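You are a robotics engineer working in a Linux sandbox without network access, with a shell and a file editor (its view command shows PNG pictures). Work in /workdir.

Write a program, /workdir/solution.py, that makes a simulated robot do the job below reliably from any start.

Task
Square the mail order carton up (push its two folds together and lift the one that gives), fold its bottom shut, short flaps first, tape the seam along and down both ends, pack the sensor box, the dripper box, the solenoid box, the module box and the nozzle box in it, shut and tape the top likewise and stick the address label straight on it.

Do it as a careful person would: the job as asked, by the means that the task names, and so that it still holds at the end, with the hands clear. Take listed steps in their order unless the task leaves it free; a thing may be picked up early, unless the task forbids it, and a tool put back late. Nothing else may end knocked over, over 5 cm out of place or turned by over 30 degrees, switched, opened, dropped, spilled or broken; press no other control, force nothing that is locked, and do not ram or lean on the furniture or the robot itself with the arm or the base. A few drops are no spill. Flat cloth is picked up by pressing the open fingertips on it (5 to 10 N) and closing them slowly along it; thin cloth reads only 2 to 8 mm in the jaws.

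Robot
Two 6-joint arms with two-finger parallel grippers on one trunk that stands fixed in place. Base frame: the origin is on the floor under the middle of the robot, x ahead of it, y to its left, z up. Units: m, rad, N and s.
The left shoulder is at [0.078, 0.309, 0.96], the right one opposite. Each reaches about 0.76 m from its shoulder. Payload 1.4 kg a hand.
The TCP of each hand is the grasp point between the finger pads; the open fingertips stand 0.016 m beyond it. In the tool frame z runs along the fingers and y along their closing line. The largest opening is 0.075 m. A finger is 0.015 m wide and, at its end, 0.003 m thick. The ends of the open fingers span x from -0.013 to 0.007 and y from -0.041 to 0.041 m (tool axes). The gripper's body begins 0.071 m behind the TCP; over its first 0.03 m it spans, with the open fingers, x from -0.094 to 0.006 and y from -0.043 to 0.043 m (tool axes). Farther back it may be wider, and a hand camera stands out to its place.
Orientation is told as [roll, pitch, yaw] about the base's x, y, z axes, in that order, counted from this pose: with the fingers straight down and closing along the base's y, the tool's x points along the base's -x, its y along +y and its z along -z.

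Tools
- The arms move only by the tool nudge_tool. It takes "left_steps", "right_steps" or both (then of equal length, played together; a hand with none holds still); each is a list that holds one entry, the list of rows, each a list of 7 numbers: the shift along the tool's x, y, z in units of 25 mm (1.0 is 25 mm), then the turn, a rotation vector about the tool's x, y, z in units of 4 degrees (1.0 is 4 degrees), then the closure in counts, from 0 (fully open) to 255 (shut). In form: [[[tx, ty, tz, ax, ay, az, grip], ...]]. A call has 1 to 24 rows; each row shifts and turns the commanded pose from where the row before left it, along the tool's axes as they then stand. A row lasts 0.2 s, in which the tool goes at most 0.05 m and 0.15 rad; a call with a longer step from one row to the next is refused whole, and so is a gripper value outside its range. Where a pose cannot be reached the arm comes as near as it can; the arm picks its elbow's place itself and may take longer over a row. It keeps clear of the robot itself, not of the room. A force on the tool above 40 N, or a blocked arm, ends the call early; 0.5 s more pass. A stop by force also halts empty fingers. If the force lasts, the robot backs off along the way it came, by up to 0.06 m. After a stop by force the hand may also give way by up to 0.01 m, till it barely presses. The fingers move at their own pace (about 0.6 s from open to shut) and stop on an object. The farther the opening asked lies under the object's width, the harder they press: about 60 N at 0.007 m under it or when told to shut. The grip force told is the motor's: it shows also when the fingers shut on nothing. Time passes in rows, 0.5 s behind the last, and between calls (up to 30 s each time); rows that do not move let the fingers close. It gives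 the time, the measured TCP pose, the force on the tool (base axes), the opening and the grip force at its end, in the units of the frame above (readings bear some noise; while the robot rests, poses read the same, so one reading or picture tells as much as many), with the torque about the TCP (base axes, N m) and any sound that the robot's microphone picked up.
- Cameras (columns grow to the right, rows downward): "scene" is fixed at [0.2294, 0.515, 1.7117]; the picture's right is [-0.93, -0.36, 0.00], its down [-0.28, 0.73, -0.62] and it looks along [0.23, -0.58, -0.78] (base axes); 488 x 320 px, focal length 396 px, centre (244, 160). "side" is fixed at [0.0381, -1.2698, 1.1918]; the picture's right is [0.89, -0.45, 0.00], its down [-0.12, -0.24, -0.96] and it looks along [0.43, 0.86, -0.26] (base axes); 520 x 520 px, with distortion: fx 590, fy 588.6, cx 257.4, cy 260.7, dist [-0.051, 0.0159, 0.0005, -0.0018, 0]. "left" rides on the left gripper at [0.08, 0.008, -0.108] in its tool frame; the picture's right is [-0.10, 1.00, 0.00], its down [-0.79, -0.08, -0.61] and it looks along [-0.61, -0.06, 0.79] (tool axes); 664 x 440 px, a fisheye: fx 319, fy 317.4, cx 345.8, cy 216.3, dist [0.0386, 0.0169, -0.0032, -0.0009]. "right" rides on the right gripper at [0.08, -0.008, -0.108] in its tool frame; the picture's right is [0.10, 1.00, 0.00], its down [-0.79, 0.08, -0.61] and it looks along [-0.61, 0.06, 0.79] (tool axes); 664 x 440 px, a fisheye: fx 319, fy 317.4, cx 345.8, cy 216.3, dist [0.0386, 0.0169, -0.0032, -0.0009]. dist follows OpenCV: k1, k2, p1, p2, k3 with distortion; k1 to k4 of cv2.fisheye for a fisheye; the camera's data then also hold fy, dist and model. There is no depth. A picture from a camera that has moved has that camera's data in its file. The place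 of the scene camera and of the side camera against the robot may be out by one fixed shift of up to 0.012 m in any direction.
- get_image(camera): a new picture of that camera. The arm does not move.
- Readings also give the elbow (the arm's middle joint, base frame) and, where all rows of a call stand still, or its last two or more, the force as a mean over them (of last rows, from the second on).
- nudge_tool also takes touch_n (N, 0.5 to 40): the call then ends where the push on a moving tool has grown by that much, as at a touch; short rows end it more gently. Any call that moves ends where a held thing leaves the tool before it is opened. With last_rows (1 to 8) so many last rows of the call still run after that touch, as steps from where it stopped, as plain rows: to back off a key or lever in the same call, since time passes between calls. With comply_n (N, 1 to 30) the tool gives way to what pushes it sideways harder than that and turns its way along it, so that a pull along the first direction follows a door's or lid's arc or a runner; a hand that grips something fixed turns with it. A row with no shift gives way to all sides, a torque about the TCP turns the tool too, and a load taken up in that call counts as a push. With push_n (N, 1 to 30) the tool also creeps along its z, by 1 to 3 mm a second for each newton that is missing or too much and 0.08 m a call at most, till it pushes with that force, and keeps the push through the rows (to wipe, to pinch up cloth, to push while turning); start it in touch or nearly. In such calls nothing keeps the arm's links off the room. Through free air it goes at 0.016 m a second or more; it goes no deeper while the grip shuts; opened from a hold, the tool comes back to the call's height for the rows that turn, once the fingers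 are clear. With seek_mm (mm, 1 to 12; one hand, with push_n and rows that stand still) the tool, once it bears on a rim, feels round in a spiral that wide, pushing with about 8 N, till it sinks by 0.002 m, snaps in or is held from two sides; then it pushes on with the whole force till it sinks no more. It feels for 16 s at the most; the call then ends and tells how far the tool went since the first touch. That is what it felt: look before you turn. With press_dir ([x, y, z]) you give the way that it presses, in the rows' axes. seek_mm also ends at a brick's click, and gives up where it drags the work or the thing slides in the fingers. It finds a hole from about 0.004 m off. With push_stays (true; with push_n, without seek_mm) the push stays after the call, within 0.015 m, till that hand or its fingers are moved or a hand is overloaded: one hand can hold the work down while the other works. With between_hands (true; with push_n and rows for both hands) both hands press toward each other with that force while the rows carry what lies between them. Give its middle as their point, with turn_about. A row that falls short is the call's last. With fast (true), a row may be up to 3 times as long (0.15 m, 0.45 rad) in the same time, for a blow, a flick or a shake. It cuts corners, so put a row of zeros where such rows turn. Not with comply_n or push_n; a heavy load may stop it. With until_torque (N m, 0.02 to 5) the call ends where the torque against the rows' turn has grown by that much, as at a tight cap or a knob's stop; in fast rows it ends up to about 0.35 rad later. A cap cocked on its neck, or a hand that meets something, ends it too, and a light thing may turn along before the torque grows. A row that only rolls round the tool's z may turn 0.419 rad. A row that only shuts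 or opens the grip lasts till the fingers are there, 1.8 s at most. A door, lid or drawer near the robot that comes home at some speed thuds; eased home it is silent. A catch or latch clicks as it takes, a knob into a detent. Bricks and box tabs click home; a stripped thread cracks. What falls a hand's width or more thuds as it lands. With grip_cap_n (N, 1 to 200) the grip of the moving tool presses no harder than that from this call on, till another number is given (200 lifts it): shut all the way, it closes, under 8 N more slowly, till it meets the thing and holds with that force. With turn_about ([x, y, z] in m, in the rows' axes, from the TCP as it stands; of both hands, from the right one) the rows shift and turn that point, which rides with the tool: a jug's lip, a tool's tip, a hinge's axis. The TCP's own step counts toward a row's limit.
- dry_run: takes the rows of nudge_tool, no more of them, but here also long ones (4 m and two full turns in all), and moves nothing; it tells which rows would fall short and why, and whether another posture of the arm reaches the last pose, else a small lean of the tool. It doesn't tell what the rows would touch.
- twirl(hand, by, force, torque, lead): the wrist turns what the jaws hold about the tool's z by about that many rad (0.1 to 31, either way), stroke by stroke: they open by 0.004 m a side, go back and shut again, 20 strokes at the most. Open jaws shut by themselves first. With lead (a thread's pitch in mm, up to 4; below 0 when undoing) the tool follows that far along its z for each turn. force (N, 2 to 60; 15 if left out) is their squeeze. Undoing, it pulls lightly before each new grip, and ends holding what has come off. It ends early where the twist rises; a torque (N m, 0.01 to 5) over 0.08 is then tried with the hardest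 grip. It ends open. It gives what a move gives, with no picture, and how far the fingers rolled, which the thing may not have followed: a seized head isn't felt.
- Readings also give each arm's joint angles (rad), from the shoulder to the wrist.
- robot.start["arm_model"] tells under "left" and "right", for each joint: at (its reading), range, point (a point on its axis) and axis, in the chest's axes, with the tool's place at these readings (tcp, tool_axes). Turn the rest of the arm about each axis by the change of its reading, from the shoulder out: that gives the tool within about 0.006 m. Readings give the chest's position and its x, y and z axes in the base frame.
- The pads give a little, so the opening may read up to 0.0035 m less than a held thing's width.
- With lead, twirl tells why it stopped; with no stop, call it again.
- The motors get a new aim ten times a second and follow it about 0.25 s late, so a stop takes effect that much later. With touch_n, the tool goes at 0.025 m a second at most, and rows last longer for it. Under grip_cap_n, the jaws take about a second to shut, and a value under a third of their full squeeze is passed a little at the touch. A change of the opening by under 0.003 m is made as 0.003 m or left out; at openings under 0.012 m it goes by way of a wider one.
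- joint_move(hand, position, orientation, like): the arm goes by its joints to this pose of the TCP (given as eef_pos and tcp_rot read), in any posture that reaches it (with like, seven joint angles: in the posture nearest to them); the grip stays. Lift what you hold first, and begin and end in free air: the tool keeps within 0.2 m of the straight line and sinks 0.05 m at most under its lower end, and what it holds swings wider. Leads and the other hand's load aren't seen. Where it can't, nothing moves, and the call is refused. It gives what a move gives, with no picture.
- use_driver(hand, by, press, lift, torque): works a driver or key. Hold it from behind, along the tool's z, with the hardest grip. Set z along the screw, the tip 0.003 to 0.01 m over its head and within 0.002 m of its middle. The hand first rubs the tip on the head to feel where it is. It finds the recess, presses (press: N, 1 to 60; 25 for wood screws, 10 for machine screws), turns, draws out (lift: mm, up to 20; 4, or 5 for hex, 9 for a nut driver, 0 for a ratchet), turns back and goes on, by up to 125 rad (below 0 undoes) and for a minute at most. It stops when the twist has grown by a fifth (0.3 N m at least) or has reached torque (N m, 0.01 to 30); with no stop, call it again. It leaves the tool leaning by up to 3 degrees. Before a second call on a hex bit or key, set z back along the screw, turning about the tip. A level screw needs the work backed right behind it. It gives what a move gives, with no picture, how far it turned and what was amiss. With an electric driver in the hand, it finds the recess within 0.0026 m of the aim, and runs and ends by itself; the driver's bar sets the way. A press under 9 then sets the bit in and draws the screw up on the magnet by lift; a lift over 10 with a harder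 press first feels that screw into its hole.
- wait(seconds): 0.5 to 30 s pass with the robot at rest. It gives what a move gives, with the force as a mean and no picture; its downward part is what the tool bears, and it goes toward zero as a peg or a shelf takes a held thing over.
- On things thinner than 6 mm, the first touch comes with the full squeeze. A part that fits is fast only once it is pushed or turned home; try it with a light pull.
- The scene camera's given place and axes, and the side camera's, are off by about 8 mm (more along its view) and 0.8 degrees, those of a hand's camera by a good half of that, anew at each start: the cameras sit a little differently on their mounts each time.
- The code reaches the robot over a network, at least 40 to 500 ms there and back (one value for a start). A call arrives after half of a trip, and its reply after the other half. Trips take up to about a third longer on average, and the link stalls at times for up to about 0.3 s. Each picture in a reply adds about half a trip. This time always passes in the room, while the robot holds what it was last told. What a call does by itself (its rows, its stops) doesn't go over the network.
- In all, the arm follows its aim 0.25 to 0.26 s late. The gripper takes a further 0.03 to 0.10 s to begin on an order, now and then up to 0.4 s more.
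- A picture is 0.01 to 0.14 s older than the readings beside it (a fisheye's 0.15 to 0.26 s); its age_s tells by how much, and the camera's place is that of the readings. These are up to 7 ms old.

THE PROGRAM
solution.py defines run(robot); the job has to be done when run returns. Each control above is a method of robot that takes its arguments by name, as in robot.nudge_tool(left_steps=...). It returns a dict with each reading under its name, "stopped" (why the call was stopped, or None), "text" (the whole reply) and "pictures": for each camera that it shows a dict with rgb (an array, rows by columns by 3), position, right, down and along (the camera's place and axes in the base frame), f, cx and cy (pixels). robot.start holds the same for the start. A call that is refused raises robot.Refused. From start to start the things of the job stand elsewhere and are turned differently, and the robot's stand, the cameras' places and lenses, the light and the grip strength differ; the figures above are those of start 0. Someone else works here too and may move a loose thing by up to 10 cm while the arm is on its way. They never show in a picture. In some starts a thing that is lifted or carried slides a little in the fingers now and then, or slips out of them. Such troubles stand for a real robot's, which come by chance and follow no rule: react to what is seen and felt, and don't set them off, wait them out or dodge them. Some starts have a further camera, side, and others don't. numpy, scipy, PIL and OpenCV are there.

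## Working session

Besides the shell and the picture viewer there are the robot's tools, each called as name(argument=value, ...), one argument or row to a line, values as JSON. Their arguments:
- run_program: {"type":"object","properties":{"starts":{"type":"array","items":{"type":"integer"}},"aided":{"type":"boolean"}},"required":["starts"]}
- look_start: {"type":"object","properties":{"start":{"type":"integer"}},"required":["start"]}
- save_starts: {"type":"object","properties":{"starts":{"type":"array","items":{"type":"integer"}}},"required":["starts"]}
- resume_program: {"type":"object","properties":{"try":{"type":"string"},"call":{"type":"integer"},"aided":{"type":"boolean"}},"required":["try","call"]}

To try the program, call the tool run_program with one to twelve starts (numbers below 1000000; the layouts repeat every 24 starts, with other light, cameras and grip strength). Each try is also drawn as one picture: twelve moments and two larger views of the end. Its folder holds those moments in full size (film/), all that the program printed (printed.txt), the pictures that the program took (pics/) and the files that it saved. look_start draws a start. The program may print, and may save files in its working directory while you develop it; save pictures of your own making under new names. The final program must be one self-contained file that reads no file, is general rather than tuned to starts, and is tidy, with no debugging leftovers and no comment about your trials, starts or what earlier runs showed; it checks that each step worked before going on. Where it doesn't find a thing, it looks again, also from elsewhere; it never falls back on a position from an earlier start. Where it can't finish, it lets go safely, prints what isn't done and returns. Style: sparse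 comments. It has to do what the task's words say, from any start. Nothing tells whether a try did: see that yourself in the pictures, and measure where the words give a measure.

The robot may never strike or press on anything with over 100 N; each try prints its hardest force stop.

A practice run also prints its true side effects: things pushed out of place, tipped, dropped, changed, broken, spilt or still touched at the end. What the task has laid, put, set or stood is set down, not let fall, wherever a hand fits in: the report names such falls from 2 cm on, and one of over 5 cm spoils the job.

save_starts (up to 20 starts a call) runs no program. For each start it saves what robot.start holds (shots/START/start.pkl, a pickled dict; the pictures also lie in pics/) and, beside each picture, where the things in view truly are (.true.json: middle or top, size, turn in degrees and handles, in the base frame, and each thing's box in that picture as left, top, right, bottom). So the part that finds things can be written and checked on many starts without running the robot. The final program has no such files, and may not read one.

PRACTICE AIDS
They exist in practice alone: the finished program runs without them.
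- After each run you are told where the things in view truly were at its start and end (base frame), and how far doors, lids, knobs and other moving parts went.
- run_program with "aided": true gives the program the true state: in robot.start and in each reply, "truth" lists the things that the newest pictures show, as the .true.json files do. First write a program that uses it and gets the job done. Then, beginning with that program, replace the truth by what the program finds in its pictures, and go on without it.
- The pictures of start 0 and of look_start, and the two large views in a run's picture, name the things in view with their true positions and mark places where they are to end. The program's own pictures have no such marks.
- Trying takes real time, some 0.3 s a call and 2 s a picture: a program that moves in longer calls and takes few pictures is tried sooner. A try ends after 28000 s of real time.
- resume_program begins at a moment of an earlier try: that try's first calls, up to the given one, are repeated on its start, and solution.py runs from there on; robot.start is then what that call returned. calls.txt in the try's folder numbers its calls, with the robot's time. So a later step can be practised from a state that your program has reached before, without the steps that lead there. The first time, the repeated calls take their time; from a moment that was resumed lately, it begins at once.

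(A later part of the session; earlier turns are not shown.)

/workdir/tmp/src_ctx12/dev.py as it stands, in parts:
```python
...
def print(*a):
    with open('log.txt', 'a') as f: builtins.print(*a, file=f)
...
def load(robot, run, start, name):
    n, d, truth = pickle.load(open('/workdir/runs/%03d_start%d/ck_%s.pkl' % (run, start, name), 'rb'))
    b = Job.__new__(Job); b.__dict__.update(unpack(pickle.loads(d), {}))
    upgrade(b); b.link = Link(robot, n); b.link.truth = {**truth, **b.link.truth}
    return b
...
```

```bash
cd /workdir && sed -n 955,1105p src/job.py && sed -n 57,139p src/eyes.py && sed -n 214,301p src/eyes.py
```

```text
        arm.release()
        self.follow({arm: way[-1]}, 0.1)
        c.moved(moves[-1])
        self.see_carton()

    def clear_of(self, arm, way):
        """Parks the other hand if it is in this one's way."""
        if self.clearance(arm, arm.solve(np.array(way))[0], ()).min() < 0.05:
            self.park(self.other(arm))

    def approach(self, arm, way, gap=None, within=0.003):
        self.clear_of(arm, way)
        self.reach(arm, way[0], gap)
        self.refine(arm, within=within)

    def back_off(self, arm):
        """Draws a hand a little away from what it touches."""
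        arm.push, arm.point, arm.goal = None, TIP * EZ, arm.T
        if arm.holds == "carton":
            self.jaws({arm: 0.03}, grip_cap_n=200)
            arm.release()
        elif arm.holds in (*BOXES, "gun"):
            self.jaws({arm: 0})
            if arm.gap < 0.008:
                self.doubtful.add(arm.holds)
                arm.release()
        elif not arm.holds and arm.grip > 250 and arm.gap > 0.008:
            self.jaws({arm: 0.075})
        if self.clearance(arm, arm.q, self.everything()) < 0.012:
            ways = unit(grid((-1, 0, 1), (-1, 0, 1), (0.01, 1, 3)).T - 0.5 * arm.T[:3, 2])
            options = pose(ways[:, None] * np.array([0.015, 0.03, 0.05])[:, None]) @ arm.T
            q, margin = arm.solve(options)
            room = np.minimum(self.clearance(arm, q, self.everything()), 0.03)
            self.follow({arm: options[np.argmax(room.sum(1) + 0.3 * np.minimum(margin.min(1), 0))]}, 0.06)
        if not arm.synced:
            self.sync(arm)

    def recover(self):
        """Takes the hands off the work, and finds the carton and whatever else may have moved anew."""
        for arm in self.arms:
            self.back_off(arm)
        if not self.unknown:
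            for arm in self.arms:
                if arm.holds:
                    self.park(arm)
            self.see_carton()
            shots = self.shoot("scene")
            for name in ("gun", "feeder", *BOXES):
                if name in (*self.packed, self.left.holds, self.right.holds) or not (name in self.doubtful or self.is_gone(shots, name)):
                    continue
                if name in BOXES and self.carton.stands and self.carton.upper and self.shows_inside(name):
                    self.packed.add(name)
                elif name != "feeder" or not (self.labelled or self.left.holds):
                    self.seek(name)
        self.unsure = False

    def stands_at(self, place, slack=1):
        return np.all(np.abs(self.carton_place() - place) < np.multiply(slack, [0.013, 0.013, 0.08]))

    def opening_step(self):
        c = self.carton
        if not self.cleared:
            return "make room", self.clear_work_zone
        if c.shear < 20 * D2R and any(plan := self.flat_plan()):
            return "push the flat carton into reach", self.place_flat, *plan
        if not c.stands and c.shear < 70 * D2R:
            return "square the carton up", self.square
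        return "stand the carton up", self.stand_up, 0, 28 * D2R, (0.455, -0.12)

    def closing_step(self, end):
        flaps, name = self.carton.flaps[end] / D2R, ("bottom", "top")[end]
        place = TAPING if end or flaps[1::2].min() > 78 or flaps[::2].max() > 15 else SHORT_FLAPS
        if self.long_flaps_shut and flaps[::2].min() > 38:
            return ("tape the " + name, self.tape) if self.can_tape() else ("slide the carton round", self.herd, TAPING)
        if not self.stands_at(place, 1 + 2 * (flaps.max() > 15 and (end or place is SHORT_FLAPS))) and flaps[::2].max() < 15:
            return "slide the carton to close the " + name, self.slide_carton, place
        if flaps[::2].max() < 15 and flaps[1::2].min() < 78:
            for wall in (1, 3):
                if flaps[wall] < 15:
                    return "bend a short %s flap" % name, self.break_crease, wall
            return "fold the short %s flaps" % name, (self.shut_short_flaps, self.latch_short_flaps)[end]
        for wall in (0, 2):
            if flaps[wall] < 15:
                return "bend a long %s flap" % name, self.break_crease, wall
        return "fold the long %s flaps" % name, self.shut_long_flaps

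    def next_step(self):
        """What is to be done now, going by the state of things: words, a method and its arguments."""
        c = self.carton
        if self.unsure:
            return "look things over", self.recover
        for arm in self.arms:
            if arm.holds == "gun":
                return "lay the tape gun down", self.put_gun, self.gun_spot
            if arm.holds in BOXES:
                return "set the %s box down" % arm.holds, self.set_down, arm
        if self.given_up:
            return None if self.gun_home or self.gun_spot is None else ("put the tape gun back", self.return_gun)
        if not self.calibrated:
            return "find the flat carton", self.calibrate
        if self.unknown:
            return "find the things on the table", self.survey
        if self.taped < 2 and not self.gun_is_ready():
            return "turn the tape gun round", self.stage_gun
        if self.taped == 0:
            return self.closing_step(0) if c.stands else self.opening_step()
        if self.taped == 1:
            if not c.stands:
                return "stand the carton on its bottom", self.stand_up, 1, PACKING[2] - math.pi / 2, PACKING[:2]
            if not c.upper:
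                return ("tip the carton over", self.lay_down) if self.stands_at(TIPPING, (3.4, 2, 2)) else ("slide the carton round", self.herd, TIPPING)
            for name in SLOTS:
                if name not in self.packed:
                    if not self.stands_at(PACKING, 1 + bool(self.packed)):
                        return "slide the carton to pack it", self.slide_carton, PACKING
                    return "pack the %s box" % name, self.pack_box, name
            return self.closing_step(1)
        if not self.gun_home:
            return "put the tape gun back", self.return_gun
        if not self.labelled:
            return ("stick the label on", self.stick_label) if self.left.holds else ("take the label", self.take_label)
        return None

    def attempt(self, words, method, *arguments):
        self.aid_step(words)  #dev
        try:
            method(*arguments)
        except (Failed, ValueError, self.link.Refused) as error:
            print("Couldn't %s: %s" % (words, error))
            if not isinstance(error, Failed): import traceback; print(traceback.format_exc())  #dev
            self.unsure = True

    def work(self):
        tries = collections.Counter()
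        while step := self.next_step():
            tries[step[0]] += 1
            if tries[step[0]] <= (4 if self.unsure else 10):
                self.attempt(*step)
                tries["look things over"] *= self.unsure
            elif self.given_up:
                break
            else:
                print("Gave up trying to", step[0])
                self.given_up, self.unsure, tries = True, False, collections.Counter()
        for arm in self.arms:
            self.attempt("draw back", self.back_off, arm)
            self.attempt("draw back", self.park, arm)
        left = [*["shutting and taping the bottom"] * (self.taped < 1), *("packing the %s box" % name for name in SLOTS if name not in self.packed),
                *["shutting and taping the top"] * (self.taped < 2), *["the label"] * (not self.labelled),
                *["putting the tape gun back"] * (self.gun_spot is not None and not self.gun_home)]
        print("Not done: " + ", ".join(left) if left else "The carton is packed, taped and labelled.")
class Eyes(Robot):
    """Keeps track of what is where on the table."""

    def __init__(self, link):
        super().__init__(link)
        self.tints, self.scene_error = {}, np.eye(4)
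        self.scene = View(link.start["pictures"]["scene"]).T[:3, 3]
        self.carton, self.calibrated, self.things, self.packed, self.doubtful = None, False, {}, set(), set()
        self.last_seen, self.edge, self.rims = None, 0.25, (-1.0, 0.6)
        self.unknown = [(pose([0.7, -0.1, TABLE]), np.array([0.45, 0.9, 0.11])), (pose([0.9, -0.1, TABLE]), np.array([0.21, 0.9, 0.36]))]

    def fixed(self, without=()):
        """Boxes that stand for all on the table but the carton."""
        boxes = [(pose([self.edge + 0.5, -0.1, TABLE - 0.03]), np.array([0.5, 1.0, 0.03]))] * ("table" not in without)
        for name, (T, half) in self.things.items():
            if name not in (*without, *self.packed, self.left.holds, self.right.holds):
                boxes += [(T @ P, size) for P, size in BULK.get(name, [(np.eye(4), half)])]
        return boxes + self.unknown

    def everything(self, without=()):
        return self.fixed(without) + (self.carton.boxes() if self.carton else [])

    def reach(self, arm, T, gap=None, hold=1):
        self.go(arm, T, self.everything(), gap, hold)

    def hides(self, arm, q, target, size):
        """How far the arm reaches into the scene camera's view of a thing of this size."""
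        centres, radii = arm.body(q)
        far = norm(target - self.scene)
        beside = (norm(np.cross(centres - target, (self.scene - target) / far)) - radii) * far / norm(centres - self.scene)
        return np.maximum(size - beside.min(-1), 0)

    def park(self, arm):
        headings = arm.side * np.arange(35, 96, 10) * D2R
        options = tip_pose(arm.base + 0.27 * rz(headings)[..., 0], aimed(headings, 0.15))
        hidden = self.hides(arm, arm.solve(options)[0], np.array([0.46, -0.14, TABLE]), 0.28)
        T = options[np.argmin(hidden + 0.03 * np.abs(headings))]
        if apart(T, arm.goal)[0] > 0.01:
            self.reach(arm, T)

    def shoot(self, *cameras):
        spheres = [np.concatenate(column) for column in zip(*(arm.body(arm.q) for arm in self.arms))]
        shots = []
        for camera in cameras:
            reply = self.link.get_image(camera=getattr(camera, "hand", camera))
            (name, pic), = reply["pictures"].items()
            T = camera.T @ camera.mount if name in SIDE else View(pic).T @ self.scene_error
            shots.append(Shot(pic, T, spheres, self.tints.get(name)))
            self.tints.setdefault(name, shots[-1].tint)
            shots[-1].name = name; record(self, shots[-1], pic, spheres, reply)  #dev
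        return shots

    def viewpoints(self, arm, target, distances, heights, rolls):
        """Tool poses at which the hand's camera has the target in the clear part of its picture."""
        heading, height, far, roll = grid(np.arange(-120, 121, 15) * D2R, np.array(heights) * D2R, distances, np.array(rolls) * D2R)
        A = aimed(arm.heading(target) + heading, math.pi / 2 - height, roll) @ rz(math.pi / 2)
        return pose(target - far[:, None] * A[..., 2], A @ ABOVE_FINGERS) @ inv(arm.mount), np.abs(roll)

    def view_from(self, arm, target, distance, other_view=False, steep=False):
        """Takes a hand to where its camera sees the target well and the arm doesn't hide it from the scene camera."""
        options, rolled = self.viewpoints(arm, target, distance * np.array([0.85, 1, 1.2, 1.45]), (35, 45, 55, 65, 75), (-40, -20, 0, 20, 40))
        q, margin = arm.solve(options)
        options, q, rolled = (part[margin > 0.08] for part in (options, q, rolled))
        if not len(options):
            return False
        eye = (options @ arm.mount)[:, :3, 3] - target
        cost = (0.25 * np.abs(q - arm.q).max(-1) + 0.4 * rolled + 2 * np.abs(np.log(norm(eye) / distance)) + (2 + 18 * steep) * np.abs(unit(eye)[:, 2] - 0.8 - 0.2 * steep)
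                + 6 * self.hides(arm, q, target, 0.45 * distance) - 0.8 * arm.side * unit(eye)[:, 1])
        if other_view:
            cost += 1.2 * unit(eye) @ self.rng.normal(size=3)
        some = np.argsort(cost)[:250]
        room = self.clearance(arm, q[some], self.everything())
        if room.max() < 0.02:
            return False
        self.reach(arm, options[some[np.argmin(cost[some] + 100 * np.maximum(0.04 - room, 0))]], hold=2)
        return True

    def look(self, target, distance, arms=None, other_view=False, steep=False):
        """Pictures of a place from the free hands and from the scene camera."""
        target = np.array(target, float)
        arms = sorted((arm for arm in arms or self.arms if not arm.holds), key=lambda arm: norm(arm.tip - target))
        return self.shoot(*[arm for arm in arms if self.view_from(arm, target, distance, other_view, steep)], "scene")

    def survey(self):
        """Finds the table's edges and all that is on it."""
        shots = []
        for spots in (((0.55, 0.1), (0.5, -0.62)), ((0.45, 0.3), (0.68, -0.22))):
            arms = [arm for arm, spot in zip(self.arms, spots) if self.view_from(arm, np.r_[spot, TABLE], 0.4)]
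            shots += self.shoot(*arms, "scene")
        self.edge = find_edge(shots, grid((0,), np.linspace(-0.75, 0.3, 40), (TABLE,)).T, EX, np.arange(0.15, 0.5, 0.01))
        line = grid(np.linspace(0.4, 0.75, 20), (0,), (TABLE,)).T
        self.rims = find_edge(shots, line, EY, np.arange(-1.3, -0.8, 0.01)), -find_edge(shots, line, -EY, np.arange(-0.8, -0.25, 0.01))
        for name in AREAS:
            self.seek(name, shots)
        self.unknown = []

    def seek(self, name, shots=()):
        """Finds a thing; while the find is doubtful, looks again from elsewhere and farther afield."""
        guess = self.things[name][0] if name in self.things else None
        centre, reach = AREAS[name] if guess is None else (guess[:2, 3], 0.13)
        spot = centre
        self.doubtful.add(name)
        for attempt in range(7):
            if attempt or not shots:
                near = [arm for arm in self.arms if norm(arm.base[:2] - spot) < 0.72]
                shots = self.look([*spot, TABLE + 0.03], 0.3, near, attempt > 1)
            T, half, share = find_thing(shots, name, centre, reach, guess)
            self.aid_thing(name, T, half, share)  #dev
            if share > 0.58 - 0.025 * attempt:
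                self.things[name] = T, half
                return self.doubtful.remove(name)
            if attempt:
                centre, reach = AREAS[name]
            spot = T[:2, 3] if share > 0.25 and attempt % 3 < 2 else centre + self.rng.uniform(-0.7, 0.7, 2) * reach
        raise Failed("the %s isn't found" % name)

    def is_gone(self, shots, name):
        """Whether bare table shows where a thing should be."""
        T, half = self.things[name]
        points = np.vstack([apply(T @ P, 0.55 * size * grid(*[(-1, 0, 1)] * 3).T) for P, size in BULK.get(name, [(np.eye(4), half)])[:2]])
        return any(np.mean(shot.kinds(shot.project(points)) == KINDS.index("table")) > 0.2 for shot in shots)

    def glance(self, arm, name):
        """Checks from close by that a thing is still where it was; gives the small move that it is off by."""
        (old, size), shots = self.things[name], self.shoot(arm, "scene")
        T, half, share = find_thing(shots, name, old[:2, 3], 0.12, old)
        if name in BOXES and T[:3, 0] @ old[:3, 0] < 0:
            T = T @ pose(np.zeros(3), rz(math.pi))
        T, half, share = self.aid_thing(name, T, half, share, old)  #dev
        moved = np.any(np.array(apart(T, old)) > [0.014, 0.2]) or np.any(half != size)
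        if share > 0.4 and not moved:
            self.things[name] = T, half
            return T @ inv(old)
        if share > 0.55 or self.is_gone(shots, name):
            self.doubtful.add(name)
            raise Failed("the %s isn't where it was" % name)
        return np.eye(4)

    def shows_inside(self, name):
        """Whether a box's colour shows through the mouth of the open carton."""
        M = self.carton.middle
        mouth = apply(M, grid((HIGH_LONG,), np.linspace(-0.46, 0.46, 40) * LONG, np.linspace(-0.44, 0.44, 30) * WIDE).T)
        shots = self.look(M[:3, 3], 0.36, [self.left], steep=True)
        share = max(np.mean(shot.kinds(shot.project(mouth)) == KINDS.index(BOXES[name][0])) for shot in shots)
        print('   inside', name, share)  #dev
        return share > 0.008

    def see_carton(self, *arms):
        """Finds the carton where it is expected; failing that, looks from elsewhere and for it in other states."""
        guess, spot = self.carton, self.carton.middle[:3, 3]
        for attempt in range(4):
            shots = self.look(spot + 0.04 * EZ * guess.stands, 0.38, arms, attempt > 0)
            carton, share = find_carton(shots, guess, 0.05, 0.28)
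            if share < 0.65:
                others = [self.last_seen or guess, *guess.toppled()] if attempt and guess.shear > FLAT else []
                finds = [find_carton(shots, state, 0.1 if k else 0.18, 1.2) for k, state in enumerate([guess, *others])]
                carton, share = surest([(carton, share), finds[0], *((found, sure - 0.05) for found, sure in finds[1:])])
            carton, share = self.aid_carton(carton, share, 'see')  #dev
            if share > 0.65 - 0.05 * attempt:
                self.carton, self.last_seen = carton, carton.but()
                return
            spot = (spot + carton.middle[:3, 3]) / 2
        raise Failed("the carton isn't found")

    def confirm(self, *arms):
        """Makes sure that the carton hasn't been moved while the hands were on their way."""
        seen, share = find_carton(self.shoot(*arms, "scene"), self.carton, 0.12, 0.42, bent=False)
        seen, share = self.aid_carton(seen, share, 'confirm')  #dev
        if share > 0.5 and np.any(np.array(apart(seen.middle, self.carton.middle)) > [0.012, 0.08]):
            self.carton = seen
            raise Failed("the carton isn't where it was")
```

```bash
cd /workdir && cat src/aid.py src/dev.py exp24.py exp28.py mk.sh lg.sh
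```

```text
GOT = []
def truth_carton(seen, guess, G):
    c = guess.but(); got = set()
    for n, t in seen.items():
        w = n.split()
        if w[0] != 'carton' or 'now' not in t: continue
        if w[2] == 'wall': c.shear = (180 - t['now'] if w[1] == 'back' else t['now']) * D2R
        else: c.flaps[int(w[2] == 'top'), WALLS.index(w[1])] = t['now'] * D2R; got.add((int(w[2] == 'top'), WALLS.index(w[1])))
    idx, P = ([0], [seen['carton']['centre']]) if 'carton' in seen else ([], [])
    for n, t in seen.items():
        w = n.split()
        if w[0] == 'carton' and 'now' in t:
            idx.append(WALLS.index(w[1]) + {'wall': 0, 'bottom': 4, 'top': 8}[w[2]]); P.append(t['centre'])
    if len(idx) < 4: return None
    loc = c.but(T=np.eye(4)).plates()[0][idx, :3, 3]; P = np.array(P)
    R = Rot.align_vectors(P - P.mean(0), loc - loc.mean(0))[0].as_matrix()
    c.T = G @ pose(P.mean(0) - R @ loc.mean(0), R); GOT[:] = got
    return c
def level(c):
    """the true carton, set level on its nearest face; and its tilt"""
    R = c.T[:3, :3]; k = np.argmax(np.abs(R[2])); v = R[:, k] * np.sign(R[2, k]); a = np.cross(v, EZ); tilt = math.asin(norm(a))
    if tilt > 0.15: return c, tilt
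    M = pose(c.middle[:3, 3]); d = c.but(T=M @ pose(np.zeros(3), rotv(a)) @ inv(M) @ c.T)
    low = min(P[2, 3] - np.abs(P[2, :3]) @ half for P, half in d.boxes())
    if not d.stands: low = min(P[2, 3] - np.abs(P[2, :3]) @ half for P, half in d.boxes()[:4])
    return d.but(T=pose((TABLE - low) * EZ) @ d.T), tilt
def carton_error(c, t):
    d = (c.middle - t.middle)[:3, 3] * 1e3; a = logr(c.T[:3, :3] @ t.T[:3, :3].T) / D2R
    return norm(d[:2]), norm(a), (c.shear - t.shear) / D2R, ((c.flaps - t.flaps)[t.upper] / D2R).round().astype(int)
def say(c):
    m = c.middle; k = 1 if c.stands else 0
    return '%s %.3f %.3f yaw %.0f sh %.0f fl %s %s' % (('lies', 'up%d' % c.upper)[c.stands], *m[:2, 3], wrap(math.atan2(m[1, k], m[0, k]) / D2R, 180), c.shear / D2R, *(c.flaps / D2R).round().astype(int))
NAMES = {'gun': 'red tape gun', 'feeder': 'address label', **{n: n + ' box' for n in BOXES}}
class Aided:
    """compares with the true state, and puts it in place of finds that are far off"""
    override = False
    def aid_frame(self):
        t = truth_carton(self.link.truth, self.carton, np.eye(4))
        self.G = self.carton.T @ inv(level(t)[0].T) if t else np.eye(4)
    def aid_lift(self, *a): pass
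    def aid_step(self, words):
        self.tag = words; save(self, str(self.link.n)); print('[%d %.0fs] == %s' % (self.link.n, self.link.t, words))
    def aid_carton(self, c, share, how):
        if not self.link.aided:
            print('  [%d] %s %.2f %s' % (self.link.n, how, share, say(c))); return c, share
        t = truth_carton(self.link.fresh, self.carton, self.G)
        if t is None or (how == 'see' and t.stands and len({g for g in GOT if g[0] == t.upper}) < 4):
            self.link.get_image(camera='side' if 'side' in self.link.start['pictures'] else 'scene'); t = truth_carton(self.link.fresh, self.carton, self.G)
        if t is None: print('  no truth'); return c, share
        t, tilt = level(t); e = carton_error(c, t)
        bad = e[0] > 5 or e[1] > 2.5 or abs(e[2]) > 4 or share < 0.65 or (how == 'see' and t.stands and np.abs(e[3]).max() > 8)
        print('  [%d] %s %s%s | share %.2f err %.0f mm %.1f deg sh %.0f %s%s' % (self.link.n, how, say(t), ' TILT %.0f' % (tilt / D2R) * (tilt > 0.04), share, *e, ' BAD' * bool(bad)))
        with open('finds.pkl', 'ab') as f: pickle.dump((self.link.n, how, (t.T, t.shear, t.flaps), (c.T, c.shear, c.flaps), share), f)
        return (t.but(), 1.0) if bad and self.override else (c, share)
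    def aid_thing(self, name, T, half, share, old=None):
        t = self.link.fresh.get(NAMES.get(name)) or (old is None and self.link.truth.get(NAMES.get(name)))
        if not t: print('  [%d] %s %.2f %s' % (self.link.n, name, share, T[:2, 3])); return T, half, share
        Q = self.G @ pose(t['centre'], rz((t['yaw'] + 90 * (name == 'feeder')) * D2R))
        if name in BOXES and Q[:3, 0] @ (T if old is None else old)[:3, 0] < 0: Q = Q @ pose(np.zeros(3), rz(math.pi))
        d, a = apart(T, Q); bad = d > 0.009 or a > 0.12 or share < 0.45
        print('  [%d] %s %s %s | share %.2f err %.0f mm %.0f deg%s%s' % (self.link.n, 'seek' if old is None else 'glance', name, Q[:3, 3], share, d * 1e3, a / D2R, ' BAD' * bool(bad), '' if old is None else ' moved %.0f' % (apart(Q, old)[0] * 1e3)))
        return (Q, self.things[name][1], 1.0) if bad and self.override and old is not None else (T, half, share)
    def aid_note(self, tag, *arms):
        if not self.link.aided: return
        keep, self.tag = self.tag, tag; self.shoot(*arms, 'scene'); self.tag = keep
        t = truth_carton(self.link.fresh, self.carton, self.G); out = say(t) if t and not arms else ''
        for arm in self.arms:
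            h = self.link.fresh.get(NAMES.get({'label': 'feeder'}.get(arm.holds, arm.holds)))
            if h: out += ' %s off %s' % (arm.holds, (1e3 * (apply(inv(arm.T), apply(self.G, h['centre'])) - (inv(self.grasp)[:3, 3] if arm.holds != 'label' else 0))).round())
        if tag == 'packed': out = ' '.join('%s %s' % (n[:3], (1e3 * apply(inv(self.slot(n, self.carton)), apply(self.G, h['centre']))).round()) for n in self.packed if (h := self.link.fresh.get(NAMES[n])))
        print('  [%d] %s %s' % (self.link.n, tag, out))


import pickle, os, time
np.set_printoptions(precision=3, suppress=True, linewidth=200)
import builtins
def print(*a):
    with open('log.txt', 'a') as f: builtins.print(*a, file=f)
class Link:
    def __init__(self, robot, n=0):
        self.robot, self.n, self.start, self.Refused = robot, n, robot.start, robot.Refused
        self.truth, self.fresh, self.t, self.known = {}, {}, 0, set(); self.aided = 'truth' in robot.start
        self.note(robot.start)
    def note(self, r):
        for t in r.get('truth', []) or []:
            self.truth[t['name'].replace('mail order ', '')] = self.fresh[t['name'].replace('mail order ', '')] = t
    def __getattr__(self, name):
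        def call(**kw):
            r = getattr(self.robot, name)(**kw)
            self.n += 1; self.last = r; self.t = r.get('time_s', self.t)
            if name == 'get_image': self.note(r)
            else: self.fresh = {}
            for line in r['text'].split('\n'):
                key = ''.join(ch for ch in line if ch.isalpha())[:40]
                if 'heard' in line: print('      [%d] %s' % (self.n, line))
                elif key not in self.known and not line.startswith(('left_', 'right_', 'chest', 'time_s')) and name != 'get_image': self.known.add(key); print('      [%d] TEXT %s' % (self.n, line[:250]))
            return r
        return call

def save(b, name):
    d = {k: v for k, v in b.__dict__.items() if k not in ('link', 'last_fit')}
    pickle.dump((b.link.n, pack(d), b.link.truth), open('ck_%s.pkl' % name, 'wb'))
def pack(d):
    import io
    class P(pickle.Pickler):
        def reducer_override(self, o):
            if type(o).__name__ in ('Arm', 'Carton', 'View'): return (dict, ([('_cls', type(o).__name__)] + list(o.__dict__.items()),))
            return NotImplemented
    f = io.BytesIO(); P(f).dump(d); return f.getvalue()
def unpack(o, memo):
    if isinstance(o, dict) and '_cls' in o:
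        if id(o) not in memo:
            x = memo[id(o)] = object.__new__(globals()[o['_cls']]); x.__dict__.update({k: unpack(v, memo) for k, v in o.items() if k != '_cls'})
        return memo[id(o)]
    if isinstance(o, dict): return {k: unpack(v, memo) for k, v in o.items()}
    if isinstance(o, (list, tuple)): return type(o)(unpack(v, memo) for v in o)
    return o
def upgrade(b):
    taped = b.__dict__.pop('taped', None); fresh = Job(type('L', (), {'start': pickle.load(open('/workdir/shots/0/start.pkl', 'rb'))}))
    if taped is not None and b.carton: b.carton = Carton(b.carton.T, b.carton.shear, b.carton.flaps, taped)
    for k, v in vars(fresh).items(): b.__dict__.setdefault(k, v)
    for a, f in zip(b.arms, fresh.arms):
        for k, v in vars(f).items(): a.__dict__.setdefault(k, v)
def load(robot, run, start, name):
    n, d, truth = pickle.load(open('/workdir/runs/%03d_start%d/ck_%s.pkl' % (run, start, name), 'rb'))
    b = Job.__new__(Job); b.__dict__.update(unpack(pickle.loads(d), {}))
    upgrade(b); b.link = Link(robot, n); b.link.truth = {**truth, **b.link.truth}
    return b
def guarded(b):
    import traceback
    try: b.work()
    except Exception: print(traceback.format_exc())
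    print('END t %.0f cpu %.0f taped %d packed %d gun %d label %d' % (b.link.t, time.process_time(), b.taped, len(b.packed), b.gun_home, b.labelled))
def pics(b,tag,cams=('side',)):
    for c in cams:
        r=b.link.get_image(camera=c); cv2.imwrite('%s_%s.png'%(tag,c),r['pictures'][c]['rgb'][...,::-1])
def errs(b):
    for a in b.arms:
        if a.hand[0] in getattr(b, 'shown', 'lr'): print('     ', a.hand[0], 'err mm', ((a.T - a.goal)[:3, 3] * 1e3).round(0), 'deg', (logr(a.T[:3, :3] @ a.goal[:3, :3].T) / D2R).round(0), 'F', a.force, 'gap', a.gap)
def felt(a):
    pts, axes, T = chain(a.hand, a.q)
    J = np.cross(axes, apply(T, a.point) - pts)
    tau = STIFF * (a.q_cmd - a.leads[a.way, np.arange(6)] - a.q) - (weight_torques(a.hand, a.q, a.load) - weight_torques(a.hand, a.q)) * -1
    w = np.array([1, .5, .6, 3, 4, 4.])
    return np.linalg.lstsq(J * w[:, None], tau * w, rcond=None)[0]
def peek(b,arm,target,eye_dir,dist,tag):
    """points the hand's camera at a target from a direction"""
    d=unit(eye_dir); roll,j1,j2=grid(np.arange(-180,180,15)*D2R,(-0.3,0,0.3),(-0.5,-0.25,0))
    up=np.array([-d[1],d[0],0.]); C=pose(np.array(target)+d*dist,frame(-d,x=up)@rz(roll)@ry(j1)@rx(j2))
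    T=C@inv(arm.mount); k=b.choose(arm,T[:,None],b.everything(),cost=abs(j1)+abs(j2))
    b.reach(arm,T[k]); r=b.link.get_image(camera=arm.hand); cv2.imwrite(tag+'.png',r['pictures'][arm.hand]['rgb'][...,::-1])

def record(b,shot,pic,spheres,reply):
    p={k:v for k,v in pic.items() if k!='rgb'}; c=b.carton
    d=dict(n=b.link.n,t=b.link.t,name=shot.name,pic=p,png=cv2.imencode('.png',pic['rgb'])[1],T=shot.T,spheres=spheres,tint=shot.tint,truth=reply.get('truth'),
           tag=getattr(b,'tag',''),carton=c and (c.T,c.shear,c.flaps.copy()),states={a.hand:a.state() for a in b.arms},goals={a.hand:a.goal for a in b.arms},tools={a.hand:a.T for a in b.arms},things=dict(b.things),holds=[a.holds for a in b.arms],grasp=getattr(b,'grasp',None),gaps=[a.gap for a in b.arms])
    with open('shots.pkl','ab') as f: pickle.dump(d,f)

def aim_of(arm, reply):
    pts, axes, T = chain(arm.hand, arm.q)
    tau = (np.cross(axes, T[:3, 3] - pts) * reply[arm.hand + '_contact_force']).sum(-1) + axes @ reply[arm.hand + '_moment']
    return arm.q - tau / STIFF
def resume(robot, options):
    """loads the checkpoint whose joint readings fit"""
    def off(o):
        b = load(robot, *o); return sum(norm(a.q - joints_of(a.hand, robot.start[a.hand + '_joint angles'])) for a in b.arms)
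    return load(robot, *min(options, key=off))

def run(robot):
    guarded(Job(Link(robot)))

def run(robot):
    b = resume(robot, [(66, 21, '406')]); L, R = b.arms
    b.park(L); b.take_gun(b.things["gun"][0], TAPING_GRASP)
    b.see_carton(); b.aid_note('after see', R)
    S = b.seam_frame(); r, end = ROLLER_R, LONG / 2 + CARD
    partner = R.solve(np.array([b.rolling(S, a, r, -10) for a in (-end, -0.08, -0.035)]))[0]
    along, lean, twist, flip = grid((0.02, 0.035, 0.05), np.arange(-30, 61, 10) * D2R, np.arange(-20, 21, 10) * D2R, (1, -1))
    A = rz(twist) @ frame(ry(lean) @ -EZ, y=flip[:, None] * EY)
    b.press_top(S @ tip_pose(np.outer(along, EX), A), 0.075, partner, np.abs(twist) + 0.5 * np.abs(lean - 0.3) + 5 * along, True)
    b.aid_note('after press', R)
    R.point, b.drift = apply(inv(b.grasp), ROLLER), 0.0
    b.reach(R, b.rolling(S, -end - r - 0.03, -0.05, -10)); b.refine(R, within=0.003)
    b.aid_note('at wall', R); pics(b, 'wall', ('side', 'left'))
    b.roll(S, -end - r, -0.05, -10)
    for f in (5, 7, 9, 11, 13): b.roll(S, -end - r, -0.05, -10, (f, 0))
    b.aid_note('pressed', R); pics(b, 'pressed', ('side',))
    for up in (-0.04, -0.03, -0.02): b.roll(S, -end - r, up, -10, (11, 0))
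#!/bin/bash
cd /workdir; cat src/base.py src/kin.py src/cam.py src/carton.py src/see.py src/arm.py src/eyes.py src/aid.py src/job.py src/dev.py $1 > solution.py; python3 -c "import solution"
#!/bin/bash
# lg.sh run start from to : condensed log
grep -v "TEXT\|      lift\|roll \|heard\| seek \|^ramp\|^wall\|^hold\|^took\|   to \[" /workdir/runs/$1_start$2/log.txt | awk -v a=${3:-0} -v b=${4:-99999} '{if (match($0,/\[[0-9]+( [0-9]+s)?\]/)) {n=substr($0,RSTART+1)+0; if (index($0,"[")<=8) cur=n} if (cur>=a && cur<=b) print}' | sed 's/ fl \[0 0 0 0\] \[0 0 0 0\]//; s/ \[0 0 0 0\]$//; s/ share//; s/  */ /g; s/99999[0-9]*//g; s/00000[0-9]*//g' | cut -c1-170
```

```bash
cd /workdir && cat tmp/vis.py && cat runs/074_start21/log.txt | cut -c1-200 && python3 - <<'E'
import pickle
f=open('/workdir/runs/074_start21/shots.pkl','rb')
while True:
    try: d=pickle.load(f)
    except EOFError: break
    for t in d['truth'] or []:
        if 'gun' in t['name'] or 'tape' in t['name']: print(d['n'],d['name'],d['tag'],t)
E
```

```text
import sys; sys.path.insert(0,'/workdir/tmp')
from col import *
PAL=np.array([(90,130,190),(128,128,128),(190,140,80),(255,120,0),(255,0,0),(0,0,255),(0,160,0),(0,220,220),(255,255,0),(160,0,200),(255,255,255),(30,30,30),(255,0,255)],np.uint8)
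def start_shots(s,cams=('scene','side','left','right')):
    st=pickle.load(open(f'shots/{s}/start.pkl','rb')); arms=[Arm(h) for h in SIDE]
    for a in arms: a.read(st)
    B=[a.body(a.q) for a in arms]; sph=(np.vstack([b[0] for b in B]),np.concatenate([b[1] for b in B]))
    return {c:Shot(st['pictures'][c],View(st['pictures'][c]).T,sph) for c in cams}
def draw(shot,boxes,z=1,im=None,col=(0,255,0)):
    im=cv2.resize(shot.rgb,None,fx=z,fy=z,interpolation=cv2.INTER_CUBIC) if im is None else im
    poses=np.array([b[0] for b in boxes]); halves=np.array([b[1] for b in boxes]); idx,pts,dirs=edge_samples(halves,0.008)
    uv,n,far,seen=in_view(shot,place(poses,idx,pts),place(poses,idx,pts+0.002*dirs),poses,halves)
    for u in uv[seen]: im[int((u[1]+.5)*z),int((u[0]+.5)*z)]=col; im[int((u[1]+.5)*z)-1:int((u[1]+.5)*z)+1,int((u[0]+.5)*z)]=col
    return im
def sheet(ims,cols,name,h=None):
    h=h or ims[0].shape[0]; ims=[cv2.resize(i,(int(i.shape[1]*h/i.shape[0]),h),interpolation=cv2.INTER_AREA) if i.shape[0]!=h else i for i in ims]
    rows=[np.hstack(ims[i:i+cols]) for i in range(0,len(ims),cols)]; W=max(r.shape[1] for r in rows)
    cv2.imwrite(name,np.vstack([np.pad(r,((0,0),(0,W-r.shape[1]),(0,0))) for r in rows])[...,::-1])
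def logged(run,s):
    out=[]
    with open(f'/workdir/runs/{run:03d}_start{s}/shots.pkl','rb') as f:
        while True:
            try: out.append(pickle.load(f))
            except EOFError: return out
def shot_of(d):
    s=Shot({**d['pic'],'rgb':cv2.imdecode(d['png'],1)},d['T'],d['spheres'],d['tint']); s.name=d['name']; return s
def ck(run,s,name):
    n,d,truth=pickle.load(open(f'/workdir/runs/{run:03d}_start{s}/ck_{name}.pkl','rb')); b=Job.__new__(Job); b.__dict__.update(unpack(pickle.loads(d),{})); upgrade(b); return b
def yaw_of(T): return math.atan2(T[1,0],T[0,0])/D2R
      [407] TEXT left joints allow a turn about the tool's z of: [2.094, -2.094]
      [408] TEXT right joints allow a turn about the tool's z of: [0.524, -0.873]
  [414] glance gun [ 0.429 -0.699  0.769] | share 0.78 err 1 mm 0 deg moved 4
gun gap 0.0219
  [421] gun held  gun off [-1. -2.  2.]
  [424] see up0 0.462 -0.138 yaw -35 sh 89 fl [53 88 53 92] [0 0 0 1] | share 0.92 err 1 mm 0.2 deg sh 0 [-5  5  0  1]
  [426] after see  gun off [-1. -2.  2.]
hold 1.0 0.034 [-0.882  0.551 -0.106 -1.351 -0.149 -0.173]
  [431] confirm up0 0.462 -0.138 yaw -35 sh 89 fl [53 88 53 92] [0 0 0 0] | share 0.83 err 1 mm 0.3 deg sh 1 [-3  3  1  2]
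  [435] after press  gun off [-1. -1.  2.]
  [439] at wall  gun off [-5. -0. 16.]
      roll [-134.  -50.  -10.] (0, 0) -> [-142.    2.  -50.] [ 0.  -0.5 -0.5]
      roll [-134.  -50.  -10.] (5, 0) -> [-135.    0.  -50.] [ 4.5 -1.  -1. ]
      roll [-134.  -50.  -10.] (7, 0) -> [-134.    1.  -51.] [ 6.5 -1.  -1. ]
      roll [-134.  -50.  -10.] (9, 0) -> [-130.    2.  -53.] [ 8.  -1.5 -1. ]
      roll [-134.  -50.  -10.] (11, 0) -> [-98.  -1. -57.] [ 8.5  0.  -0.5]
      roll [-134.  -50.  -10.] (13, 0) -> [-92.  -2. -56.] [10.   0.5 -0.5]
  [449] pressed  gun off [-1. -1. 12.]
      roll [-134.  -40.  -10.] (11, 0) -> [-89.   1. -55.] [8.  1.5 1. ]
      roll [-134.  -30.  -10.] (11, 0) -> [-89.   1. -46.] [8.  1.5 1. ]
      roll [-134.  -20.  -10.] (11, 0) -> [-89.   1. -37.] [8.  1.5 1. ]
413 right tape the bottom {'name': 'red tape gun', 'centre': [0.427, -0.703, 0.769], 'size': [0.307, 0.125, 0.058], 'yaw': 9.0, 'tilt': 0, 'foot_top_z': [0.74, 0.798], 'handles': [[0.337, -0.735, 0.769]]}
414 scene tape the bottom {'name': 'red tape gun', 'centre': [0.427, -0.703, 0.769], 'size': [0.307, 0.125, 0.058], 'yaw': 9.0, 'tilt': 0, 'foot_top_z': [0.74, 0.798], 'handles': [[0.337, -0.735, 0.769]]}
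420 right gun held {'name': 'red tape gun', 'centre': [0.424, -0.697, 0.798], 'size': [0.307, 0.125, 0.058], 'yaw': 9.0, 'tilt': 1, 'foot_top_z': [0.765, 0.83], 'handles': [[0.334, -0.728, 0.799]]}
421 scene gun held {'name': 'red tape gun', 'centre': [0.424, -0.697, 0.798], 'size': [0.307, 0.125, 0.058], 'yaw': 9.0, 'tilt': 1, 'foot_top_z': [0.765, 0.83], 'handles': [[0.334, -0.728, 0.799]]}
423 left tape the bottom {'name': 'red tape gun', 'centre': [0.424, -0.697, 0.798], 'size': [0.307, 0.125, 0.058], 'yaw': 9.0, 'tilt': 2, 'foot_top_z': [0.765, 0.83], 'handles': [[0.334, -0.728, 0.799]]}
424 scene tape the bottom {'name': 'red tape gun', 'centre': [0.424, -0.697, 0.798], 'size': [0.307, 0.125, 0.058], 'yaw': 9.0, 'tilt': 2, 'foot_top_z': [0.765, 0.83], 'handles': [[0.334, -0.728, 0.799]]}
425 right after see {'name': 'red tape gun', 'centre': [0.424, -0.697, 0.798], 'size': [0.307, 0.125, 0.058], 'yaw': 9.0, 'tilt': 2, 'foot_top_z': [0.765, 0.83], 'handles': [[0.335, -0.728, 0.799]]}
426 scene after see {'name': 'red tape gun', 'centre': [0.424, -0.697, 0.798], 'size': [0.307, 0.125, 0.058], 'yaw': 9.0, 'tilt': 1, 'foot_top_z': [0.765, 0.83], 'handles': [[0.335, -0.728, 0.799]]}
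430 left tape the bottom {'name': 'red tape gun', 'centre': [0.424, -0.697, 0.798], 'size': [0.307, 0.125, 0.058], 'yaw': 9.0, 'tilt': 2, 'foot_top_z': [0.765, 0.83], 'handles': [[0.335, -0.728, 0.799]]}
431 scene tape the bottom {'name': 'red tape gun', 'centre': [0.424, -0.697, 0.798], 'size': [0.307, 0.125, 0.058], 'yaw': 9.0, 'tilt': 2, 'foot_top_z': [0.765, 0.83], 'handles': [[0.335, -0.728, 0.799]]}
434 right after press {'name': 'red tape gun', 'centre': [0.424, -0.697, 0.798], 'size': [0.307, 0.125, 0.058], 'yaw': 9.0, 'tilt': 2, 'foot_top_z': [0.765, 0.83], 'handles': [[0.334, -0.728, 0.799]]}
435 scene after press {'name': 'red tape gun', 'centre': [0.424, -0.697, 0.798], 'size': [0.307, 0.125, 0.058], 'yaw': 9.0, 'tilt': 2, 'foot_top_z': [0.765, 0.83], 'handles': [[0.334, -0.728, 0.799]]}
438 right at wall {'name': 'red tape gun', 'centre': [0.629, -0.241, 1.03], 'size': [0.307, 0.125, 0.058], 'yaw': -4.0, 'tilt': 96, 'foot_top_z': [0.866, 1.194], 'handles': [[0.596, -0.229, 1.118]]}
439 scene at wall {'name': 'red tape gun', 'centre': [0.629, -0.241, 1.03], 'size': [0.307, 0.125, 0.058], 'yaw': -4.0, 'tilt': 96, 'foot_top_z': [0.866, 1.194], 'handles': [[0.596, -0.229, 1.118]]}
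448 right pressed {'name': 'red tape gun', 'centre': [0.583, -0.206, 1.018], 'size': [0.307, 0.125, 0.058], 'yaw': 11.0, 'tilt': 95, 'foot_top_z': [0.857, 1.179], 'handles': [[0.556, -0.199, 1.109]]}
449 scene pressed {'name': 'red tape gun', 'centre': [0.583, -0.206, 1.018], 'size': [0.307, 0.125, 0.058], 'yaw': 11.0, 'tilt': 95, 'foot_top_z': [0.857, 1.179], 'handles': [[0.556, -0.199, 1.109]]}
```

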